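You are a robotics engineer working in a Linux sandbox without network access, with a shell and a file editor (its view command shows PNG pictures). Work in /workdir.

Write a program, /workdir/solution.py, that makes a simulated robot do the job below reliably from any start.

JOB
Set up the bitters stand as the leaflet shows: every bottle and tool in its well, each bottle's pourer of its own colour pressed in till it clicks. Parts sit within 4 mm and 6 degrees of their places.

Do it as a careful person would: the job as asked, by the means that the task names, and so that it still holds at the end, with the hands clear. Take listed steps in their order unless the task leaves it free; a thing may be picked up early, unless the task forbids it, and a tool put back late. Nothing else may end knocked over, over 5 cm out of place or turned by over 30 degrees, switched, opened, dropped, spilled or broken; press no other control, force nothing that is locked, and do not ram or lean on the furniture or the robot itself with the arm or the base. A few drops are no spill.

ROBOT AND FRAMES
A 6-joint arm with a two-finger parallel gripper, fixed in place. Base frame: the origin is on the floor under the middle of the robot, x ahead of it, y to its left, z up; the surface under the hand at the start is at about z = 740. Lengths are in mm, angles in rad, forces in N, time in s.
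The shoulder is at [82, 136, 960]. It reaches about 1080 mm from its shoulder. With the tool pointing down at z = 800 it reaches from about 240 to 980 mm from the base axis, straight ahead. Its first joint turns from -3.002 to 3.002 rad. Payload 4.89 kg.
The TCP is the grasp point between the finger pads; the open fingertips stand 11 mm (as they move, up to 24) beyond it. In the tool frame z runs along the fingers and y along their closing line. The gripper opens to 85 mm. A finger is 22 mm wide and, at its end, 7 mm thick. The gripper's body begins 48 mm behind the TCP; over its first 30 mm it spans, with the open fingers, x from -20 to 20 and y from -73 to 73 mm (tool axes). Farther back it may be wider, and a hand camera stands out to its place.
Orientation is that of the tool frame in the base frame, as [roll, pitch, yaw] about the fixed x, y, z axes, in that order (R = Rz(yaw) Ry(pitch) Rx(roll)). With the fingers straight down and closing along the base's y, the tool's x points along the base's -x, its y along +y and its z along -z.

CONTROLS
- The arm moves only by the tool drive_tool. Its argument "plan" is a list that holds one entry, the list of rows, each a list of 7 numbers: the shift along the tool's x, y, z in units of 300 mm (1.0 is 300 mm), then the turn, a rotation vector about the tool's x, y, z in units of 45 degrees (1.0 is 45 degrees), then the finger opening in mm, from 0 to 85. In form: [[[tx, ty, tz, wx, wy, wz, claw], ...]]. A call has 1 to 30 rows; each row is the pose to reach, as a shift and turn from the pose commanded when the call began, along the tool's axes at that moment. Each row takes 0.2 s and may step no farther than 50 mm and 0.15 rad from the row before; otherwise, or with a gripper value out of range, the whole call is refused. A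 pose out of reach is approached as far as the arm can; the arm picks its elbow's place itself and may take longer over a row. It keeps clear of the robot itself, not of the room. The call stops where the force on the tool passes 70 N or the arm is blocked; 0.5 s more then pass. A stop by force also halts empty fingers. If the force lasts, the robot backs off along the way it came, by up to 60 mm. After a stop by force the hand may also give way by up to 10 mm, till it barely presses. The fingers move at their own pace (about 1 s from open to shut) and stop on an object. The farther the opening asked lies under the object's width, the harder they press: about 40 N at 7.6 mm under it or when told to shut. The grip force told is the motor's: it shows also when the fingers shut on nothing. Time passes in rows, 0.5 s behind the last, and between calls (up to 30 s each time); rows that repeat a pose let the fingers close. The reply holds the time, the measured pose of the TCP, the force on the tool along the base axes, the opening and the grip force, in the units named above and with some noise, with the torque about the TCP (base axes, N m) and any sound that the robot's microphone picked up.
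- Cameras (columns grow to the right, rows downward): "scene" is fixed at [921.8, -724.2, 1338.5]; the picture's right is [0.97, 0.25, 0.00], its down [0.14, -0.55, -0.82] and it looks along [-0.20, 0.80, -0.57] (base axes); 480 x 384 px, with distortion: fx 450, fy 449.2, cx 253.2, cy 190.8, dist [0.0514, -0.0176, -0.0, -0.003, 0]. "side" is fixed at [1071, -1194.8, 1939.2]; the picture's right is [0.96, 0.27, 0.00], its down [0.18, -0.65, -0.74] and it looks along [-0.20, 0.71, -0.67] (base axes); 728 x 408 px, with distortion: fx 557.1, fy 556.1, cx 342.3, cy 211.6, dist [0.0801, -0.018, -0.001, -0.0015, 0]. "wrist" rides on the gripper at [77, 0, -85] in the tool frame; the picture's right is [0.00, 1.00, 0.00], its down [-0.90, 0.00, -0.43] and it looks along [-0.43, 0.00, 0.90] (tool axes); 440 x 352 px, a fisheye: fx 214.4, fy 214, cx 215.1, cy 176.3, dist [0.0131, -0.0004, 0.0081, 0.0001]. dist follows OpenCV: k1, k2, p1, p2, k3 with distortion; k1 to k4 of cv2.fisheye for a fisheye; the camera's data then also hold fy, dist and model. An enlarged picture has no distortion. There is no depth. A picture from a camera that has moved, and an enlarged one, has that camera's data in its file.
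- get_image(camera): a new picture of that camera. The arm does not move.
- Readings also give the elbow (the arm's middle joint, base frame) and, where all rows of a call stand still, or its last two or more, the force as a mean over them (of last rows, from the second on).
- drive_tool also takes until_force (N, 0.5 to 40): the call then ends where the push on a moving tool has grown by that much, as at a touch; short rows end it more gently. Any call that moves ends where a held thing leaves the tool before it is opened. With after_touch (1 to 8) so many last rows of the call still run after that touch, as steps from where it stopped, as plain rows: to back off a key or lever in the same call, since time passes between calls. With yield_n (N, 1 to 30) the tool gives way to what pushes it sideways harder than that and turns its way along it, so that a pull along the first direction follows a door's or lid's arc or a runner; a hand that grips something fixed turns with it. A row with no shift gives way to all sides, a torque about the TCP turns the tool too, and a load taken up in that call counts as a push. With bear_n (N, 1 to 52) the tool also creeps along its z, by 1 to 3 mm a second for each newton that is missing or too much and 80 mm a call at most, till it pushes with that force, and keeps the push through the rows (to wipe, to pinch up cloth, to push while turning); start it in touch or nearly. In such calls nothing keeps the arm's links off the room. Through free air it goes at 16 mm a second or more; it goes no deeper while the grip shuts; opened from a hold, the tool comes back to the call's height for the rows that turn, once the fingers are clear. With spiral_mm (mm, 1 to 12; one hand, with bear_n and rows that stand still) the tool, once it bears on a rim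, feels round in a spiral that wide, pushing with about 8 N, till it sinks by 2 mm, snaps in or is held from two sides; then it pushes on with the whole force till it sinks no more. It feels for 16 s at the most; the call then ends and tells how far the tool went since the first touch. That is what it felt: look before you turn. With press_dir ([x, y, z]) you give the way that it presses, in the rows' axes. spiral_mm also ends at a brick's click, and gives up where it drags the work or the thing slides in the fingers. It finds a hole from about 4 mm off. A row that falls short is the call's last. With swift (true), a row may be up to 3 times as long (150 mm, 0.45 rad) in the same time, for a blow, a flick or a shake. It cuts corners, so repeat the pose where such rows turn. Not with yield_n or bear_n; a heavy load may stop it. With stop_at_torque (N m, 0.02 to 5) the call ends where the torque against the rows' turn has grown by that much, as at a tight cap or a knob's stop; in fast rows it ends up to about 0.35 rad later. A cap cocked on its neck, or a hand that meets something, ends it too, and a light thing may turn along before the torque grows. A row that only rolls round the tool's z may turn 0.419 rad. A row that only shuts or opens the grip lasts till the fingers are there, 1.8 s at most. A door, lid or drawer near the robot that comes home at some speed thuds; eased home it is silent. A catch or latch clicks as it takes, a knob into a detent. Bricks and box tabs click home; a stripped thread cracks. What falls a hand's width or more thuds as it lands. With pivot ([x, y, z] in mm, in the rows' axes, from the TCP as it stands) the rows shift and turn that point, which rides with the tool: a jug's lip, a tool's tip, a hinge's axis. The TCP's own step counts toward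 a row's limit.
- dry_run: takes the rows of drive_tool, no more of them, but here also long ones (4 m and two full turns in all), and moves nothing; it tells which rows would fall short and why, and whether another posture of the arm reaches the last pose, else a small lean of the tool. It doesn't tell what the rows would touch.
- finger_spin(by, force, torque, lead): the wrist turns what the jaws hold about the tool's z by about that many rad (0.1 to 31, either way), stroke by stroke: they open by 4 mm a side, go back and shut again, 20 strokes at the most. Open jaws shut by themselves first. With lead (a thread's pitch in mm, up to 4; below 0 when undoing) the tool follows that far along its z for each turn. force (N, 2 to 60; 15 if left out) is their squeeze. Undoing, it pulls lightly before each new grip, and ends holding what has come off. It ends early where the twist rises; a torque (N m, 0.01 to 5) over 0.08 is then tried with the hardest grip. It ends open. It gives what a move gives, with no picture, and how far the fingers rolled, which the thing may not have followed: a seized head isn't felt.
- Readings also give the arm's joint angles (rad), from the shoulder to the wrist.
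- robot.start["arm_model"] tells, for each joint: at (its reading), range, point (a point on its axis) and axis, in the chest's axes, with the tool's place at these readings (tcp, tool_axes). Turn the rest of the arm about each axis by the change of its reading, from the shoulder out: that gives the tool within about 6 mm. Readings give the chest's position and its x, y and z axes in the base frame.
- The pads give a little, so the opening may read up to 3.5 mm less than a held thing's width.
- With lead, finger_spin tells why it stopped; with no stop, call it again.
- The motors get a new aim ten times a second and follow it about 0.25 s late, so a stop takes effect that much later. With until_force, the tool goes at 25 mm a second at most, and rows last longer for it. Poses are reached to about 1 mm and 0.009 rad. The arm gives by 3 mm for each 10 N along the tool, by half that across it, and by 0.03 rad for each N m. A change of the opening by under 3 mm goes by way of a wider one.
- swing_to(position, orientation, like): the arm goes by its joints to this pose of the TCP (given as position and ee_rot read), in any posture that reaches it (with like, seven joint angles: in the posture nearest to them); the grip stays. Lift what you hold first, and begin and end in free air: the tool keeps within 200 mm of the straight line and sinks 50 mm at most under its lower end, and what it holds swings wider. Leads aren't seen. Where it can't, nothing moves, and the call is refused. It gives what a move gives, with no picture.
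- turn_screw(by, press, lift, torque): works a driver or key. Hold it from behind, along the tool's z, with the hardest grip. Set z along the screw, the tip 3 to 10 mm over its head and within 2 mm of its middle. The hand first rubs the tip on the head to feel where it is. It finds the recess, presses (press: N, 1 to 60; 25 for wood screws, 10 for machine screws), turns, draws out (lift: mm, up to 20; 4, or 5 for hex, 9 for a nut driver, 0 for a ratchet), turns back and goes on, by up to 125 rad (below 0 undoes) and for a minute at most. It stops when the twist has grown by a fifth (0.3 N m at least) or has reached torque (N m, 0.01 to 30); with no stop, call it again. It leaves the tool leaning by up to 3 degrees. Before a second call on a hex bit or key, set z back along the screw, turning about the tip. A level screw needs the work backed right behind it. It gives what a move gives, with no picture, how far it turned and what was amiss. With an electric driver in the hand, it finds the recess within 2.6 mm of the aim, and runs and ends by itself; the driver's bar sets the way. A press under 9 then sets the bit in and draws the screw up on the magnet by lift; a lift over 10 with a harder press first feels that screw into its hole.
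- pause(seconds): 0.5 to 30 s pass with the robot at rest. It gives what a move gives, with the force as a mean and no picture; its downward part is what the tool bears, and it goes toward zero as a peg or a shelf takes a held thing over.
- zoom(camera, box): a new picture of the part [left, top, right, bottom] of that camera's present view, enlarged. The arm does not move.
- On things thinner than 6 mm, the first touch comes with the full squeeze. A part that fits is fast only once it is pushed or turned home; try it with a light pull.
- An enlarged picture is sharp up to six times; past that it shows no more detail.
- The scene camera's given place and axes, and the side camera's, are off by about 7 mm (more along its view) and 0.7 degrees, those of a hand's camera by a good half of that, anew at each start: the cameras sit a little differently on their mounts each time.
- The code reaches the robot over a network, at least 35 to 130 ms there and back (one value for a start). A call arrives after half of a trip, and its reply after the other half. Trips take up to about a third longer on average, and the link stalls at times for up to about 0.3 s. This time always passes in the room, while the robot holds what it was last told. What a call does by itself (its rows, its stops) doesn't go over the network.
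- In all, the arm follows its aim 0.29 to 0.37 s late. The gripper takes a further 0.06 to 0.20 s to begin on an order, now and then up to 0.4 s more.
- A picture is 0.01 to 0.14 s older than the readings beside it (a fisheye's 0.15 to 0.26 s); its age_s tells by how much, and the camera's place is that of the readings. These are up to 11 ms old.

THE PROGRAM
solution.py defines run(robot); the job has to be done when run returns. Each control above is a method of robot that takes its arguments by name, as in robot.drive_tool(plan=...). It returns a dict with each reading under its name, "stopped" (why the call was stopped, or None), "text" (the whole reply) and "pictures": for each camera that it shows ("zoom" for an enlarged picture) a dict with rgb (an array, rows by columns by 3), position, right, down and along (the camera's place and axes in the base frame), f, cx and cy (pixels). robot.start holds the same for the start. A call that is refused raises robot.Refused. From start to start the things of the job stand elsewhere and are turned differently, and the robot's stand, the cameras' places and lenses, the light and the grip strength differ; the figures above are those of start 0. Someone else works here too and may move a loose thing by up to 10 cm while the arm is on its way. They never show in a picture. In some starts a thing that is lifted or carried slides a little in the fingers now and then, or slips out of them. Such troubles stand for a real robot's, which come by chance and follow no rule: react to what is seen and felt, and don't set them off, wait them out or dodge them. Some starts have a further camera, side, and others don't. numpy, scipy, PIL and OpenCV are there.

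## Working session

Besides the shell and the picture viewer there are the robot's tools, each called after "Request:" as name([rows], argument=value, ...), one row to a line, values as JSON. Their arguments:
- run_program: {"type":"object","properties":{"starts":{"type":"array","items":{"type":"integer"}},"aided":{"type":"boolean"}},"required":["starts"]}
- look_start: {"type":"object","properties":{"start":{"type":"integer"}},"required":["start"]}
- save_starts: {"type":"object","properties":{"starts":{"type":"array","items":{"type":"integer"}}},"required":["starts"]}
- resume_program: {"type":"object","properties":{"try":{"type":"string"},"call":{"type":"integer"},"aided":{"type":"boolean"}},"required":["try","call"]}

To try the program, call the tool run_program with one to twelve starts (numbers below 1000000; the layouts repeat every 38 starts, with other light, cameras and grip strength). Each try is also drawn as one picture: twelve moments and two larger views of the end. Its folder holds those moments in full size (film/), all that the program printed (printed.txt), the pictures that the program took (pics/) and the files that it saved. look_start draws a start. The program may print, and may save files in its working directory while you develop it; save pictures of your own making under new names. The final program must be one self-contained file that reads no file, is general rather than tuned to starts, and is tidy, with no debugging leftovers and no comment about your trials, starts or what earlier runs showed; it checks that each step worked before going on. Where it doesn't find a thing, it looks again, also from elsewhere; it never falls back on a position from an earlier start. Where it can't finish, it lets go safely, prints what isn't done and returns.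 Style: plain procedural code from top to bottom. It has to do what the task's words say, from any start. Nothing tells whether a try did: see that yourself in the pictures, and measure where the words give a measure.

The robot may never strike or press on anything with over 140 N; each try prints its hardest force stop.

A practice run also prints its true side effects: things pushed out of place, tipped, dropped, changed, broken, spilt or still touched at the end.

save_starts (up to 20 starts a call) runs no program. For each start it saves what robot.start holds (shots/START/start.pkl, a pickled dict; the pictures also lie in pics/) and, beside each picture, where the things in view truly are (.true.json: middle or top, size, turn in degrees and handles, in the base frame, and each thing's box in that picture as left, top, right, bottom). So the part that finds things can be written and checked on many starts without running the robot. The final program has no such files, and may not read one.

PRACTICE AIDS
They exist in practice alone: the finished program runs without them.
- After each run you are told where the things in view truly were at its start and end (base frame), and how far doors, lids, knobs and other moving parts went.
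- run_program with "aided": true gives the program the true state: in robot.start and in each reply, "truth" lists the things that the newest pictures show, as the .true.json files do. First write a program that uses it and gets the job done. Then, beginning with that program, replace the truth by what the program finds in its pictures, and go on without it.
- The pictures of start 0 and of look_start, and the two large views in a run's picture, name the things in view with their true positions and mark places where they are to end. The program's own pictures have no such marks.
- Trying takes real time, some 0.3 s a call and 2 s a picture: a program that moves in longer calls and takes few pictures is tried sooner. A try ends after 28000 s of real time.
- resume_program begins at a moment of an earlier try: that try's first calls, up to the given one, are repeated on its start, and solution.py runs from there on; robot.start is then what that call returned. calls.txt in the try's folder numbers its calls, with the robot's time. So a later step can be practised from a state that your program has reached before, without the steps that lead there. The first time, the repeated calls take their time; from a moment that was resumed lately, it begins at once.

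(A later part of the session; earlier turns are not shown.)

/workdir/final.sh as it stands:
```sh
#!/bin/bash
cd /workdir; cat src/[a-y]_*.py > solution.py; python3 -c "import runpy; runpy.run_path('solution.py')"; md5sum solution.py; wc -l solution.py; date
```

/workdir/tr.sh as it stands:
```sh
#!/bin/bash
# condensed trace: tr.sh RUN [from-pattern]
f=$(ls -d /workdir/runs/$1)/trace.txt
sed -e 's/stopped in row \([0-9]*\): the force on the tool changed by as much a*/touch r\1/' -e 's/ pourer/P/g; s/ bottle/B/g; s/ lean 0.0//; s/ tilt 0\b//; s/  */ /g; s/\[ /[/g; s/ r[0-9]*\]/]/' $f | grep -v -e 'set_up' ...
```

```bash
cd /workdir && ./tr.sh 024_start2021 362 380; echo; ./tr.sh 024_start2044 322 340; echo; ./tr.sh 024_start2014 144 245; grep -c "grip False" runs/0[12][0-9]_*/trace.txt | grep -v ":0" | head -30
```

```text
[362 906s] measure 1v 0.94 thimble [620.1 -227.8 740.1] yaw 0 err [-0.9 0.2 0.6]
[362 906s] grip > thimble cost 0.1 w40 open 58
[371 927s] grip False w57.9 tcp err [1.3 1.2 108. ]
[371 927s] fetch > thimble
[375 931s] check_parts ['thimble']
[375 931s] search_again > {'thimble'}

[324 758s] measure 1v 0.95 thimble [554.5 -55. 740.1] yaw 0 err [0.5 -0. 0.6]
[324 758s] grip > thimble cost 0.0 w40 open 58
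[331 777s] grip False w57.9 tcp err [-0.6 -0.1 107.2]
[331 777s] fetch > thimble
[335 781s] check_parts ['thimble']
[335 781s] search_again > {'thimble'}

[144 302s] SLIDING orangeP
[149 310s] carry NONE
[149 310s] put_back > 
[149 310s] low_route 14 top 37
[151 323s] ~ touch r4 [] [619.8 9.9 807.9] [1.1, -0.2, 0.7] w 9.2
[151 323s] lower left 5.3 xy [-0.2 -0.2] F [1.1 -0.2 0.7] M [-0.01, -0.03, 0.02]
[154 330s] search_again > ['orangeP']
[165 352s] check_parts ['orangeP']
[165 352s] search_parts 
 1.40 orangeP [667.1 20.1 746.2] lean 63.8 yaw -124 err [-16.8 -8.2 10. ] tilt 120 yaw -144.0
[165 352s] fetch > orangeP
[172 370s] measure 1v 0.87 orangeP [626.2 9.5 767.2] lean 118.9 yaw -156 err [-0.8 -1.6 -0. ] tilt 120 yaw -144.0
[175 379s] measure 2v 0.90 orangeP [626.3 9.5 767.4] lean 119.7 yaw -142 err [-1. -1.6 -0.2] tilt 120 yaw -144.0
[179 396s] measure 3v 0.87 orangeP [626.3 9.5 767.3] lean 119.3 yaw -143 err [-0.9 -1.5 -0.1] tilt 120 yaw -144.0
[179 396s] grip > orangeP cost 1.1 w30 open 48 tilt 26
[186 422s] grip True w29.1 tcp err [0.3 0.2 -0.5]
[188 424s] fit_held 1v 0.97 orangeP [626.8 7.9 779.3] lean 118.5 yaw -142 err [-0.2 -0.9 0.3] tilt 119 yaw -140.0 change [0.5 -0.9 0.2]
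[188 424s] low_route 6 top 40
[190 428s] fit_held 1v 0.98 orangeP [597. 1.9 765.8] lean 89.6 yaw -70 err [-1.1 -0.9 0. ] tilt 90 yaw -72.0 change [-0.5 -0.4 -0. ]
[192 430s] ~ touch r5 [] [620.1 11.3 769.8] [0.6, -0.5, 0.9] w 29.1
[192 430s] lower left -0.1 xy [0.3 -0. ] F [0.6 -0.5 0.9] M [0.01, -0.05, 0.03]
[194 435s] fetch > orangeP
[199 440s] measure 1v 0.91 orangeP [598.7 3.4 754.9] lean 89.8 yaw -71 err [-0.4 -0.4 0. ] tilt 90 yaw -72.0
[203 450s] measure 2v 0.90 orangeP [598.8 3.2 754.8] lean 89.5 yaw -70 err [-0.3 -0.6 0. ] tilt 90 yaw -72.0
[207 464s] measure 3v 0.84 orangeP [598.9 3.3 754.8] lean 89.6 yaw -70 err [-0.2 -0.4 0. ] tilt 90 yaw -72.0
[207 464s] grip > orangeP cost 4.8 w30 open 48 tilt 34
[214 495s] grip False w47.7 tcp err [2.2 0.2 156.5]
[214 495s] fetch > orangeP
[218 499s] check_parts ['orangeP']
[218 499s] search_again > {'orangeP'}
[230 522s] check_parts ['orangeP']
[230 522s] search_parts 
 0.81 orangeP [504.6 68.9 749.9] lean 75.7 yaw -151 err [1.7 -1.4 3.2] tilt 90 yaw 176.0
[236 534s] measure 1v 0.90 orangeP [508.9 69.5 754.9] lean 89.8 yaw 175 err [0.4 -1.9 0. ] tilt 90 yaw 176.0
[239 545s] measure 2v 0.86 orangeP [509. 69.7 755. ] lean 89.9 yaw 175 err [0.4 -1.7 0. ] tilt 90 yaw 176.0
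[243 561s] measure 3v 0.85 orangeP [508.9 69.6 755.1] lean 90.1 yaw 176 err [0.3 -1.8 -0. ] tilt 90 yaw 176.0
[243 561s] grip > orangeP cost 4.9 w30 open 48 tilt 52
runs/013_start37/trace.txt:1
runs/016_start829/trace.txt:1
runs/017_start1144/trace.txt:1
runs/017_start1185/trace.txt:4
runs/020_start1254/trace.txt:1
runs/024_start2014/trace.txt:1
runs/024_start2021/trace.txt:1
runs/024_start2044/trace.txt:1
```

```bash
cd /workdir && ./final.sh && cp -r src dev/src_025 && diff dev/solution_021.py solution.py | grep '^>' | cut -c1-135; awk 'length>120' solution.py | wc -l; grep -n -i -E "open\(|pickle|truth|trial |debug|TODO" solution.py
```

```text
29e0767ebcd0cffb45095f1418c5c30b  solution.py
1953 solution.py
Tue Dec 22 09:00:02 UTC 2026
> HOLLOWS = {"stand": [(x, y, WELL_FLOOR, radius) for x, y, radius in WELLS.values()], "bottle": [(0, 0, 100, 9.4)],
>            "block": [(x, y, 0, 9.5) for x in (-35, 35) for y in (-35, 35)]}  # x, y, floor and radius
> def is_buried(name, T, world):
>     """Whether a part at a pose would have its axis inside a larger thing, other than in a well, hole or neck."""
>     spine = apply(T, np.outer(np.linspace(3, STACK[kind_of(name)][-1][1] - 3, 9), UP))
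>     for other in set(world) - {name, *PARTS[4:8]}:
>         own = apply(inverse(world[other]), spine)
>         for x, y, floor, radius in HOLLOWS.get(kind_of(other), ()):
>             own = own[(np.hypot(own[:, 0] - x, own[:, 1] - y) > radius) | (own[:, 2] < floor)]
>         if np.linalg.norm(own, axis=1).min(initial=np.inf) < 180 and any(
>                 distance(solid, own).min() < -1 for solid in solids_of(other, np.eye(4))):
>             return True
>     return False
> 
> 
>         return share * min(1.0, colours(T) / ample) * (0.4 if is_buried(name, T, world) else 1), T
>                     for end in ends for along in range(-45, 46, 9)]
>                  if ranks[k] > 0.6 * min(1, max(ranks))]
>     "pourer": [(23.5, 30, 15, 0), (23.5, 30, 8, 0.6), (23.5, 30, 3.5, 1.2), (46, 9, 5, 5), (6, 17, 4, 4)],
>             for tilt, aside in itertools.product(np.arange(-6, 7) * 0.15, (0, 4, -4)):
>                 yield 4 + 2 * abs(tilt) + abs(aside) / 8, tool @ pose((aside, 0, -8.8 - tip_reach(12))), 12
> def strays_at_seat(name, world):
>     """The other parts that lie where this one must come down."""
>     column = np.vstack([points_of(name, shifted(seat_of(name, world), z * UP)) for z in (0, 40)])
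>     return [other for other in PARTS if other in world and other not in (name, host_of(name))
>             and clearance(np.eye(4), column, solids_of(other, world[other]), 2, table=False) < 1]
> 
> 
>     job["held"], job["origin"], job["grip width"] = name, job["world"][name], job["width"]
> def hold_is_lost(job):
>     """Whether the part has left the fingers, or has slid so far that it hangs by a thinner piece."""
>     return job["width"] < max(3, job["grip width"] - 5)
> 
> 
>     """Measures how the part lies in the fingers now. Returns the picture, or nothing if the hold is lost."""
>     if hold_is_lost(job):
>         if drive(job, [start], step=10, rest=1, until_force=8) and job["tcp"][2, 3] > start[2, 3] + 2:
>             break
>         if hold_is_lost(job):
>     job["heard"] = []
>         if job["width"] > 25:
>     slipped, place = hold_is_lost(job), middle_of(name, job["tcp"] @ job["in_hand"])
>     let_go(job, max(job["width"], 9) + 11)
>         world[name] = standing(name, place, world)
>     sunk = 30 * hold_is_lost(job)  # the most that it may hang lower than was last seen
>     job["in_hand"] = inverse(job["tcp"]) @ shifted(job["tcp"] @ job["in_hand"], -sunk * UP)
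>         lower(job, seat, 3, beyond=5 + sunk)
>         for cost, tool in sorted(options, key=lambda option: option[0])[:180]:
> def put_aside(job, name, shunned=None):
>     """Takes a part to a free spot. Returns whether the hand found a way to it."""
>     world = job["world"]
>     spots = seats_aside(name, world, job["ground"], shunned)
>     plan, seen = reach_for(job, name, lambda sure: plan_move(name, spots, world, job["tcp"]))
>     if plan:
>         move_part(job, name, plan, lambda: spots, 0)
>     elif not seen:
>         search_elsewhere(job, name)
>     return bool(plan)
> 
> 
>             if any(put_aside(job, other, world[name][:3, 3]) for other in left_out if other in world):
>                 return
>         elif strays := set(strays_at_seat(name, world)) - job["seated"]:
>             put_aside(job, min(strays))
0
429:                for trial in (move(T, step), move(T, -step)):
```

Request:
run_program(starts=[2100,2139,2181,2221,2265,2304,2345,2387,2431,2436,2475,2529])

```text
start 2100: the program ran to its end; ended at 816 s after 359 calls; force stops 0; side effects: none; picture: runs/025_start2100/film.png
truly, at the start (base frame, mm): bitters stand middle [544.0, -49.0, 760.0], turned 137.0 degrees; small orange bottle middle [354.0, 67.0, 802.0], turned -21.0 degrees; small green bottle middle [444.0, 268.0, 802.0], turned -140.0 degrees; small purple bottle middle [306.0, 140.0, 802.0], turned -105.0 degrees; small blue bottle middle [561.0, 135.0, 802.0], turned 62.0 degrees; thimble measure middle [700.0, -182.0, 778.0], turned 136.0 degrees; citrus mister middle [709.0, -321.0, 791.0], turned 123.0 degrees; wooden muddler middle [654.0, -222.0, 808.0], turned 111.0 degrees; orange pourer middle [708.0, 22.0, 773.0], turned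 -139.0 degrees; green pourer middle [750.0, -14.0, 773.0], turned 137.0 degrees; purple pourer middle [753.0, -261.0, 773.0], turned 93.0 degrees; blue pourer middle [662.0, -290.0, 773.0], turned -137.0 degrees
truly, at the end (base frame, mm): bitters stand middle [544.0, -49.0, 760.0], turned 137.0 degrees; small orange bottle middle [602.0, -159.0, 810.0], turned -35.0 degrees; small green bottle middle [544.0, -104.0, 810.0], turned -168.0 degrees; small purple bottle middle [491.0, -50.0, 810.0], turned -104.0 degrees; small blue bottle middle [433.0, 3.0, 810.0], turned 63.0 degrees; thimble measure middle [631.0, -70.0, 786.0], turned 138.0 degrees; citrus mister middle [575.0, -16.0, 799.0], turned 134.0 degrees; wooden muddler middle [519.0, 37.0, 816.0], turned 121.0 degrees; orange pourer middle [602.0, -159.0, 889.0], turned 137.0 degrees; green pourer middle [544.0, -104.0, 889.0], turned 137.0 degrees; purple pourer middle [491.0, -50.0, 889.0], turned 134.0 degrees; blue pourer middle [433.0, 3.0, 889.0], turned 138.0 degrees; pourer block middle [813.0, -141.0, 753.0], turned -45.0 degrees; bitters leaflet middle [834.0, 110.0, 873.0], turned -45.0 degrees
Done: all parts are in their places.

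start 2139: the program ran to its end; ended at 795 s after 342 calls; force stops 0; side effects: none; picture: runs/025_start2139/film.png
truly, at the start (base frame, mm): bitters stand middle [626.0, 16.0, 760.0], turned -45.0 degrees; small orange bottle middle [468.0, -49.0, 802.0], turned 45.0 degrees; small green bottle middle [478.0, 339.0, 802.0], turned -157.0 degrees; small purple bottle middle [519.0, 209.0, 802.0], turned 128.0 degrees; small blue bottle middle [344.0, 88.0, 802.0], turned 72.0 degrees; thimble measure middle [654.0, -182.0, 778.0], turned 132.0 degrees; citrus mister middle [737.0, -315.0, 791.0], turned 119.0 degrees; wooden muddler middle [696.0, -253.0, 808.0], turned 117.0 degrees; orange pourer middle [511.0, -82.0, 773.0], turned -133.0 degrees; green pourer middle [879.0, -202.0, 773.0], turned 145.0 degrees; purple pourer middle [782.0, -256.0, 773.0], turned -64.0 degrees; blue pourer middle [589.0, -208.0, 773.0], turned -101.0 degrees; bitters leaflet middle [841.0, 86.0, 873.0], turned -44.0 degrees; pourer block middle [813.0, -141.0, 753.0], turned -45.0 degrees
truly, at the end (base frame, mm): bitters stand middle [626.0, 16.0, 760.0], turned -45.0 degrees; small orange bottle middle [570.0, 126.0, 810.0], turned 72.0 degrees; small green bottle middle [625.0, 70.0, 810.0], turned 174.0 degrees; small purple bottle middle [679.0, 16.0, 810.0], turned 116.0 degrees; small blue bottle middle [737.0, -40.0, 810.0], turned 73.0 degrees; thimble measure middle [539.0, 39.0, 786.0], turned 163.0 degrees; citrus mister middle [594.0, -16.0, 799.0], turned 149.0 degrees; wooden muddler middle [650.0, -69.0, 816.0], turned 132.0 degrees; orange pourer middle [570.0, 126.0, 889.0], turned -45.0 degrees; green pourer middle [625.0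, 70.0, 889.0], turned -44.0 degrees; purple pourer middle [679.0, 16.0, 889.0], turned -44.0 degrees; blue pourer middle [737.0, -40.0, 889.0], turned -45.0 degrees; pourer block middle [813.0, -141.0, 753.0], turned -45.0 degrees; bitters leaflet middle [841.0, 86.0, 873.0], turned -44.0 degrees
Done: all parts are in their places.

start 2181: the program ran to its end; ended at 981 s after 372 calls; force stops 0; side effects: none; picture: runs/025_start2181/film.png
truly, at the start (base frame, mm): bitters stand middle [531.0, 87.0, 760.0], turned -48.0 degrees; small orange bottle middle [277.0, 167.0, 802.0], turned -116.0 degrees; small green bottle middle [479.0, 406.0, 802.0], turned -112.0 degrees; small purple bottle middle [460.0, -32.0, 802.0], turned 136.0 degrees; small blue bottle middle [452.0, 312.0, 802.0], turned -23.0 degrees; thimble measure middle [689.0, -275.0, 778.0], turned 124.0 degrees; citrus mister middle [764.0, -229.0, 791.0], turned -78.0 degrees; wooden muddler middle [632.0, -144.0, 808.0], turned 96.0 degrees; orange pourer middle [554.0, -165.0, 773.0], turned -112.0 degrees; green pourer middle [697.0, -193.0, 773.0], turned 96.0 degrees; purple pourer middle [613.0, -250.0, 773.0], turned 68.0 degrees; blue pourer middle [702.0, -28.0, 759.0], turned 82.0 degrees
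truly, at the end (base frame, mm): bitters stand middle [531.0, 87.0, 760.0], turned -48.0 degrees; small orange bottle middle [480.0, 199.0, 810.0], turned -119.0 degrees; small green bottle middle [533.0, 140.0, 810.0], turned -131.0 degrees; small purple bottle middle [585.0, 82.0, 810.0], turned 148.0 degrees; small blue bottle middle [638.0, 26.0, 810.0], turned -41.0 degrees; thimble measure middle [445.0, 114.0, 786.0], turned 166.0 degrees; citrus mister middle [496.0, 57.0, 799.0], turned -21.0 degrees; wooden muddler middle [550.0, -1.0, 816.0], turned 109.0 degrees; orange pourer middle [480.0, 199.0, 889.0], turned -47.0 degrees; green pourer middle [533.0, 140.0, 889.0], turned -45.0 degrees; purple pourer middle [585.0, 82.0, 889.0], turned -47.0 degrees; blue pourer middle [638.0, 26.0, 889.0], turned -50.0 degrees; bitters leaflet middle [817.0, 115.0, 873.0], turned -45.0 degrees; pourer block middle [779.0, -94.0, 753.0], turned -46.0 degrees; green coupling middle [747.0, 419.0, 749.0], turned 136.0 degrees
Done: all parts are in their places.

start 2221: the program ran to its end; ended at 1151 s after 423 calls; force stops 0; side effects: none; picture: runs/025_start2221/film.png
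truly, at the start (base frame, mm): bitters stand middle [655.0, -13.0, 760.0], turned -46.0 degrees; small orange bottle middle [674.0, 214.0, 802.0], turned 60.0 degrees; small green bottle middle [545.0, 220.0, 802.0], turned 88.0 degrees; small purple bottle middle [494.0, -68.0, 802.0], turned 78.0 degrees; small blue bottle middle [380.0, 120.0, 802.0], turned 58.0 degrees; thimble measure middle [633.0, -268.0, 778.0], turned 83.0 degrees; citrus mister middle [582.0, -209.0, 791.0], turned 5.0 degrees; wooden muddler middle [711.0, -304.0, 808.0], turned 151.0 degrees; orange pourer middle [788.0, -283.0, 773.0], turned 126.0 degrees; green pourer middle [641.0, -186.0, 773.0], turned 71.0 degrees; purple pourer middle [692.0, -257.0, 755.0], turned 118.0 degrees; blue pourer middle [784.0, -227.0, 755.0], turned 12.0 degrees
truly, at the end (base frame, mm): bitters stand middle [655.0, -13.0, 760.0], turned -46.0 degrees; small orange bottle middle [599.0, 97.0, 810.0], turned 59.0 degrees; small green bottle middle [655.0, 42.0, 810.0], turned 87.0 degrees; small purple bottle middle [708.0, -14.0, 810.0], turned 91.0 degrees; small blue bottle middle [764.0, -69.0, 810.0], turned 57.0 degrees; thimble measure middle [570.0, 12.0, 786.0], turned 112.0 degrees; citrus mister middle [623.0, -43.0, 799.0], turned 79.0 degrees; wooden muddler middle [676.0, -100.0, 816.0], turned -180.0 degrees; orange pourer middle [599.0, 97.0, 889.0], turned -47.0 degrees; green pourer middle [655.0, 42.0, 889.0], turned -46.0 degrees; purple pourer middle [708.0, -14.0, 889.0], turned -46.0 degrees; blue pourer middle [764.0, -69.0, 889.0], turned -45.0 degrees; bitters leaflet middle [884.0, 51.0, 873.0], turned -44.0 degrees; pourer block middle [845.0, -171.0, 753.0], turned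 -46.0 degrees
Done: all parts are in their places.

start 2265: the program ran to its end; ended at 865 s after 354 calls; force stops 0; side effects: none; picture: runs/025_start2265/film.png
truly, at the start (base frame, mm): bitters stand middle [688.0, 104.0, 760.0], turned -47.0 degrees; small orange bottle middle [623.0, 329.0, 802.0], turned -123.0 degrees; small green bottle middle [525.0, 66.0, 802.0], turned -151.0 degrees; small purple bottle middle [549.0, 278.0, 802.0], turned -161.0 degrees; small blue bottle middle [438.0, 141.0, 802.0], turned 141.0 degrees; thimble measure middle [822.0, -211.0, 778.0], turned -175.0 degrees; citrus mister middle [671.0, -130.0, 791.0], turned 92.0 degrees; wooden muddler middle [748.0, -131.0, 808.0], turned 149.0 degrees; orange pourer middle [749.0, -231.0, 773.0], turned -34.0 degrees; green pourer middle [835.0, -161.0, 755.0], turned 122.0 degrees; purple pourer middle [542.0, -45.0, 773.0], turned -100.0 degrees; blue pourer middle [933.0, -59.0, 782.0], turned -43.0 degrees
truly, at the end (base frame, mm): bitters stand middle [688.0, 104.0, 760.0], turned -47.0 degrees; small orange bottle middle [637.0, 217.0, 810.0], turned -125.0 degrees; small green bottle middle [690.0, 159.0, 810.0], turned -139.0 degrees; small purple bottle middle [743.0, 101.0, 810.0], turned -178.0 degrees; small blue bottle middle [796.0, 43.0, 810.0], turned 154.0 degrees; thimble measure middle [603.0, 131.0, 786.0], turned -148.0 degrees; citrus mister middle [655.0, 73.0, 799.0], turned 104.0 degrees; wooden muddler middle [707.0, 16.0, 816.0], turned 161.0 degrees; orange pourer middle [637.0, 217.0, 889.0], turned -47.0 degrees; green pourer middle [690.0, 159.0, 889.0], turned -46.0 degrees; purple pourer middle [743.0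, 101.0, 889.0], turned -48.0 degrees; blue pourer middle [796.0, 43.0, 889.0], turned -48.0 degrees; bitters leaflet middle [912.0, 177.0, 873.0], turned -45.0 degrees; pourer block middle [883.0, -61.0, 753.0], turned -43.0 degrees
Done: all parts are in their places.

start 2304: the program ran to its end; ended at 1017 s after 390 calls; force stops 0; side effects: none; picture: runs/025_start2304/film.png
truly, at the start (base frame, mm): bitters stand middle [713.0, 128.0, 760.0], turned -46.0 degrees; small orange bottle middle [715.0, 424.0, 802.0], turned -83.0 degrees; small green bottle middle [514.0, 116.0, 802.0], turned 174.0 degrees; small purple bottle middle [454.0, 175.0, 802.0], turned 104.0 degrees; small blue bottle middle [718.0, 314.0, 802.0], turned -24.0 degrees; thimble measure middle [582.0, 54.0, 778.0], turned -126.0 degrees; citrus mister middle [825.0, -225.0, 791.0], turned 135.0 degrees; wooden muddler middle [735.0, -155.0, 808.0], turned 138.0 degrees; orange pourer middle [616.0, -3.0, 773.0], turned -58.0 degrees; green pourer middle [812.0, -100.0, 773.0], turned -155.0 degrees; purple pourer middle [893.0, -133.0, 773.0], turned -66.0 degrees; blue pourer middle [779.0, -43.0, 755.0], turned -72.0 degrees
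truly, at the end (base frame, mm): bitters stand middle [713.0, 128.0, 760.0], turned -46.0 degrees; small orange bottle middle [659.0, 239.0, 810.0], turned -84.0 degrees; small green bottle middle [713.0, 183.0, 810.0], turned 173.0 degrees; small purple bottle middle [768.0, 129.0, 810.0], turned 104.0 degrees; small blue bottle middle [820.0, 72.0, 810.0], turned -26.0 degrees; thimble measure middle [626.0, 152.0, 786.0], turned -111.0 degrees; citrus mister middle [681.0, 97.0, 799.0], turned 149.0 degrees; wooden muddler middle [735.0, 40.0, 816.0], turned 153.0 degrees; orange pourer middle [659.0, 239.0, 889.0], turned -47.0 degrees; green pourer middle [713.0, 183.0, 889.0], turned -45.0 degrees; purple pourer middle [768.0, 129.0, 889.0], turned -46.0 degrees; blue pourer middle [820.0, 72.0, 889.0], turned -46.0 degrees; bitters leaflet middle [963.0, 192.0, 873.0], turned -44.0 degrees; pourer block middle [919.0, -35.0, 753.0], turned -45.0 degrees
Done: all parts are in their places.

start 2345: the program ran to its end; ended at 761 s after 329 calls; force stops 0; side effects: none; picture: runs/025_start2345/film.png
truly, at the start (base frame, mm): bitters stand middle [750.0, 72.0, 760.0], turned -49.0 degrees; small orange bottle middle [513.0, 141.0, 802.0], turned -61.0 degrees; small green bottle middle [551.0, 317.0, 802.0], turned -124.0 degrees; small purple bottle middle [650.0, 337.0, 802.0], turned -24.0 degrees; small blue bottle middle [591.0, 216.0, 802.0], turned 97.0 degrees; thimble measure middle [769.0, -151.0, 778.0], turned 58.0 degrees; citrus mister middle [843.0, -140.0, 791.0], turned -140.0 degrees; wooden muddler middle [850.0, -234.0, 808.0], turned 120.0 degrees; orange pourer middle [1032.0, -105.0, 773.0], turned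 -85.0 degrees; green pourer middle [957.0, -12.0, 782.0], turned -44.0 degrees; purple pourer middle [940.0, -160.0, 773.0], turned 131.0 degrees; blue pourer middle [698.0, -64.0, 773.0], turned -125.0 degrees
truly, at the end (base frame, mm): bitters stand middle [750.0, 72.0, 760.0], turned -49.0 degrees; small orange bottle middle [702.0, 183.0, 810.0], turned -65.0 degrees; small green bottle middle [755.0, 126.0, 810.0], turned -127.0 degrees; small purple bottle middle [804.0, 69.0, 810.0], turned -43.0 degrees; small blue bottle middle [855.0, 9.0, 810.0], turned 94.0 degrees; thimble measure middle [665.0, 99.0, 786.0], turned 76.0 degrees; citrus mister middle [716.0, 41.0, 799.0], turned -128.0 degrees; wooden muddler middle [767.0, -16.0, 816.0], turned 132.0 degrees; orange pourer middle [702.0, 183.0, 889.0], turned -49.0 degrees; green pourer middle [755.0, 126.0, 889.0], turned -48.0 degrees; purple pourer middle [804.0, 69.0, 889.0], turned -48.0 degrees; blue pourer middle [855.0, 9.0, 889.0], turned -48.0 degrees; bitters leaflet middle [991.0, 158.0, 873.0], turned -46.0 degrees; pourer block middle [957.0, -61.0, 753.0], turned -44.0 degrees
Done: all parts are in their places.

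start 2387: the program ran to its end; ended at 733 s after 322 calls; force stops 0; side effects: none; picture: runs/025_start2387/film.png
truly, at the start (base frame, mm): bitters stand middle [648.0, 0.0, 760.0], turned -43.0 degrees; small orange bottle middle [516.0, 237.0, 802.0], turned 111.0 degrees; small green bottle middle [459.0, -54.0, 802.0], turned 176.0 degrees; small purple bottle middle [445.0, 139.0, 802.0], turned 9.0 degrees; small blue bottle middle [688.0, 231.0, 802.0], turned 141.0 degrees; thimble measure middle [597.0, -167.0, 778.0], turned 64.0 degrees; citrus mister middle [748.0, -243.0, 791.0], turned -132.0 degrees; wooden muddler middle [671.0, -290.0, 808.0], turned 169.0 degrees; orange pourer middle [714.0, -322.0, 773.0], turned -24.0 degrees; green pourer middle [626.0, -232.0, 773.0], turned -19.0 degrees; purple pourer middle [799.0, -290.0, 773.0], turned -173.0 degrees; blue pourer middle [892.0, -252.0, 773.0], turned -9.0 degrees; yellow coupling middle [747.0, 410.0, 749.0], turned 136.0 degrees; brown coupling middle [791.0, 388.0, 749.0], turned 136.0 degrees; green coupling middle [817.0, 348.0, 749.0], turned 136.0 degrees; bitters leaflet middle [879.0, 52.0, 873.0], turned -45.0 degrees
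truly, at the end (base frame, mm): bitters stand middle [648.0, 0.0, 760.0], turned -43.0 degrees; small orange bottle middle [589.0, 106.0, 810.0], turned 99.0 degrees; small green bottle middle [645.0, 53.0, 810.0], turned -167.0 degrees; small purple bottle middle [703.0, 2.0, 810.0], turned -4.0 degrees; small blue bottle middle [759.0, -51.0, 810.0], turned 114.0 degrees; thimble measure middle [560.0, 20.0, 786.0], turned 81.0 degrees; citrus mister middle [617.0, -33.0, 799.0], turned -115.0 degrees; wooden muddler middle [674.0, -86.0, 816.0], turned -174.0 degrees; orange pourer middle [589.0, 106.0, 889.0], turned -45.0 degrees; green pourer middle [645.0, 53.0, 889.0], turned -43.0 degrees; purple pourer middle [703.0, 2.0, 889.0], turned -42.0 degrees; blue pourer middle [759.0, -51.0, 889.0], turned -43.0 degrees; bitters leaflet middle [879.0, 52.0, 873.0], turned -45.0 degrees; pourer block middle [849.0, -177.0, 753.0], turned -45.0 degrees
Done: all parts are in their places.

start 2431: the program ran to its end; ended at 808 s after 358 calls; force stops 0; side effects: none; picture: runs/025_start2431/film.png
truly, at the start (base frame, mm): bitters stand middle [608.0, 35.0, 760.0], turned -46.0 degrees; small orange bottle middle [607.0, -152.0, 802.0], turned -114.0 degrees; small green bottle middle [322.0, 137.0, 802.0], turned -28.0 degrees; small purple bottle middle [396.0, 21.0, 802.0], turned 52.0 degrees; small blue bottle middle [442.0, 158.0, 802.0], turned 47.0 degrees; thimble measure middle [732.0, -223.0, 778.0], turned 19.0 degrees; citrus mister middle [525.0, -92.0, 791.0], turned -176.0 degrees; wooden muddler middle [686.0, -186.0, 808.0], turned 144.0 degrees; orange pourer middle [877.0, -202.0, 773.0], turned 144.0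 degrees; green pourer middle [753.0, -56.0, 771.0], turned -114.0 degrees; purple pourer middle [794.0, -269.0, 773.0], turned -172.0 degrees; blue pourer middle [857.0, -138.0, 782.0], turned -47.0 degrees
truly, at the end (base frame, mm): bitters stand middle [608.0, 35.0, 760.0], turned -46.0 degrees; small orange bottle middle [552.0, 145.0, 810.0], turned -85.0 degrees; small green bottle middle [608.0, 91.0, 810.0], turned -28.0 degrees; small purple bottle middle [663.0, 34.0, 810.0], turned 66.0 degrees; small blue bottle middle [717.0, -21.0, 810.0], turned 32.0 degrees; thimble measure middle [520.0, 59.0, 786.0], turned 19.0 degrees; citrus mister middle [576.0, 4.0, 799.0], turned -177.0 degrees; wooden muddler middle [630.0, -53.0, 816.0], turned 158.0 degrees; orange pourer middle [552.0, 145.0, 889.0], turned -46.0 degrees; green pourer middle [608.0, 91.0, 889.0], turned -48.0 degrees; purple pourer middle [663.0, 34.0, 889.0], turned -47.0 degrees; blue pourer middle [717.0, -21.0, 889.0], turned -46.0 degrees; bitters leaflet middle [843.0, 86.0, 873.0], turned -47.0 degrees; pourer block middle [807.0, -136.0, 753.0], turned -47.0 degrees; syrup pump unit middle [948.0, 353.0, 794.0], turned -135.0 degrees; yellow coupling middle [711.0, 445.0, 749.0], turned 136.0 degrees
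Done: all parts are in their places.

start 2436: the program ran to its end; ended at 1050 s after 435 calls; force stops 0; side effects: none; picture: runs/025_start2436/film.png
truly, at the start (base frame, mm): bitters stand middle [643.0, 57.0, 760.0], turned -45.0 degrees; small orange bottle middle [666.0, 329.0, 802.0], turned 11.0 degrees; small green bottle middle [432.0, 54.0, 802.0], turned -28.0 degrees; small purple bottle middle [503.0, -8.0, 802.0], turned 57.0 degrees; small blue bottle middle [389.0, 220.0, 802.0], turned -19.0 degrees; thimble measure middle [671.0, -175.0, 778.0], turned -29.0 degrees; citrus mister middle [570.0, -59.0, 791.0], turned -150.0 degrees; wooden muddler middle [730.0, -213.0, 808.0], turned 133.0 degrees; orange pourer middle [799.0, -248.0, 773.0], turned 73.0 degrees; green pourer middle [917.0, -162.0, 773.0], turned 121.0 degrees; purple pourer middle [742.0, -303.0, 773.0], turned -78.0 degrees; blue pourer middle [788.0, -217.0, 755.0], turned -41.0 degrees; bitters leaflet middle [860.0, 132.0, 873.0], turned -45.0 degrees; pourer block middle [846.0, -102.0, 753.0], turned -44.0 degrees
truly, at the end (base frame, mm): bitters stand middle [643.0, 57.0, 760.0], turned -45.0 degrees; small orange bottle middle [587.0, 168.0, 810.0], turned 25.0 degrees; small green bottle middle [644.0, 110.0, 810.0], turned -13.0 degrees; small purple bottle middle [700.0, 56.0, 810.0], turned 63.0 degrees; small blue bottle middle [751.0, 1.0, 810.0], turned -30.0 degrees; thimble measure middle [556.0, 81.0, 786.0], turned 0.0 degrees; citrus mister middle [611.0, 23.0, 799.0], turned -120.0 degrees; wooden muddler middle [666.0, -31.0, 816.0], turned 148.0 degrees; orange pourer middle [587.0, 168.0, 889.0], turned -44.0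 degrees; green pourer middle [644.0, 110.0, 889.0], turned -44.0 degrees; purple pourer middle [700.0, 56.0, 889.0], turned -45.0 degrees; blue pourer middle [751.0, 1.0, 889.0], turned -43.0 degrees; bitters leaflet middle [860.0, 132.0, 873.0], turned -45.0 degrees; pourer block middle [846.0, -102.0, 753.0], turned -44.0 degrees; syrup pump unit middle [984.0, 388.0, 794.0], turned -135.0 degrees
Done: all parts are in their places.

start 2475: the program ran to its end; ended at 723 s after 320 calls; force stops 0; side effects: none; picture: runs/025_start2475/film.png
truly, at the start (base frame, mm): bitters stand middle [726.0, 126.0, 760.0], turned -47.0 degrees; small orange bottle middle [798.0, 375.0, 802.0], turned 109.0 degrees; small green bottle middle [516.0, 283.0, 802.0], turned -1.0 degrees; small purple bottle middle [462.0, 180.0, 802.0], turned -78.0 degrees; small blue bottle middle [648.0, -17.0, 802.0], turned -135.0 degrees; thimble measure middle [723.0, -89.0, 778.0], turned 91.0 degrees; citrus mister middle [797.0, -138.0, 791.0], turned 168.0 degrees; wooden muddler middle [890.0, -209.0, 808.0], turned 109.0 degrees; orange pourer middle [831.0, -45.0, 773.0], turned 122.0 degrees; green pourer middle [896.0, 17.0, 773.0], turned 54.0 degrees; purple pourer middle [854.0, -165.0, 773.0], turned -33.0 degrees; blue pourer middle [849.0, -267.0, 773.0], turned 180.0 degrees
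truly, at the end (base frame, mm): bitters stand middle [726.0, 126.0, 760.0], turned -47.0 degrees; small orange bottle middle [674.0, 238.0, 810.0], turned 107.0 degrees; small green bottle middle [727.0, 181.0, 810.0], turned -3.0 degrees; small purple bottle middle [779.0, 123.0, 810.0], turned -80.0 degrees; small blue bottle middle [834.0, 65.0, 810.0], turned -123.0 degrees; thimble measure middle [639.0, 153.0, 786.0], turned 89.0 degrees; citrus mister middle [693.0, 96.0, 799.0], turned -179.0 degrees; wooden muddler middle [746.0, 38.0, 816.0], turned 107.0 degrees; orange pourer middle [674.0, 238.0, 889.0], turned -48.0 degrees; green pourer middle [727.0, 181.0, 889.0], turned -47.0 degrees; purple pourer middle [779.0, 123.0, 889.0], turned -47.0 degrees; blue pourer middle [834.0, 65.0, 889.0], turned -47.0 degrees; bitters leaflet middle [990.0, 161.0, 873.0], turned -45.0 degrees; pourer block middle [955.0, -71.0, 753.0], turned -45.0 degrees
Done: all parts are in their places.

start 2529: the program ran to its end; ended at 797 s after 367 calls; force stops 0; side effects: none; picture: runs/025_start2529/film.png
truly, at the start (base frame, mm): bitters stand middle [635.0, 9.0, 760.0], turned -45.0 degrees; small orange bottle middle [472.0, 142.0, 802.0], turned -46.0 degrees; small green bottle middle [439.0, -35.0, 802.0], turned 24.0 degrees; small purple bottle middle [537.0, -108.0, 802.0], turned -121.0 degrees; small blue bottle middle [361.0, 64.0, 802.0], turned 176.0 degrees; thimble measure middle [788.0, -338.0, 778.0], turned -116.0 degrees; citrus mister middle [753.0, -157.0, 791.0], turned 113.0 degrees; wooden muddler middle [769.0, -262.0, 808.0], turned 166.0 degrees; orange pourer middle [602.0, -146.0, 773.0], turned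 168.0 degrees; green pourer middle [661.0, -248.0, 773.0], turned -44.0 degrees; purple pourer middle [585.0, -214.0, 773.0], turned -87.0 degrees; blue pourer middle [908.0, -196.0, 782.0], turned -45.0 degrees; bitters leaflet middle [891.0, 52.0, 873.0], turned -45.0 degrees; pourer block middle [859.0, -196.0, 753.0], turned -45.0 degrees
truly, at the end (base frame, mm): bitters stand middle [635.0, 9.0, 760.0], turned -45.0 degrees; small orange bottle middle [580.0, 118.0, 810.0], turned -46.0 degrees; small green bottle middle [635.0, 62.0, 810.0], turned 39.0 degrees; small purple bottle middle [690.0, 7.0, 810.0], turned -107.0 degrees; small blue bottle middle [745.0, -48.0, 810.0], turned -169.0 degrees; thimble measure middle [547.0, 32.0, 786.0], turned -117.0 degrees; citrus mister middle [603.0, -23.0, 799.0], turned 113.0 degrees; wooden muddler middle [659.0, -79.0, 816.0], turned 165.0 degrees; orange pourer middle [580.0, 118.0, 889.0], turned -45.0 degrees; green pourer middle [635.0, 62.0, 889.0], turned -47.0 degrees; purple pourer middle [690.0, 7.0, 889.0], turned -45.0 degrees; blue pourer middle [745.0, -48.0, 889.0], turned -46.0 degrees; bitters leaflet middle [891.0, 52.0, 873.0], turned -45.0 degrees; pourer block middle [858.0, -196.0, 753.0], turned -45.0 degrees
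Done: all parts are in their places.
```

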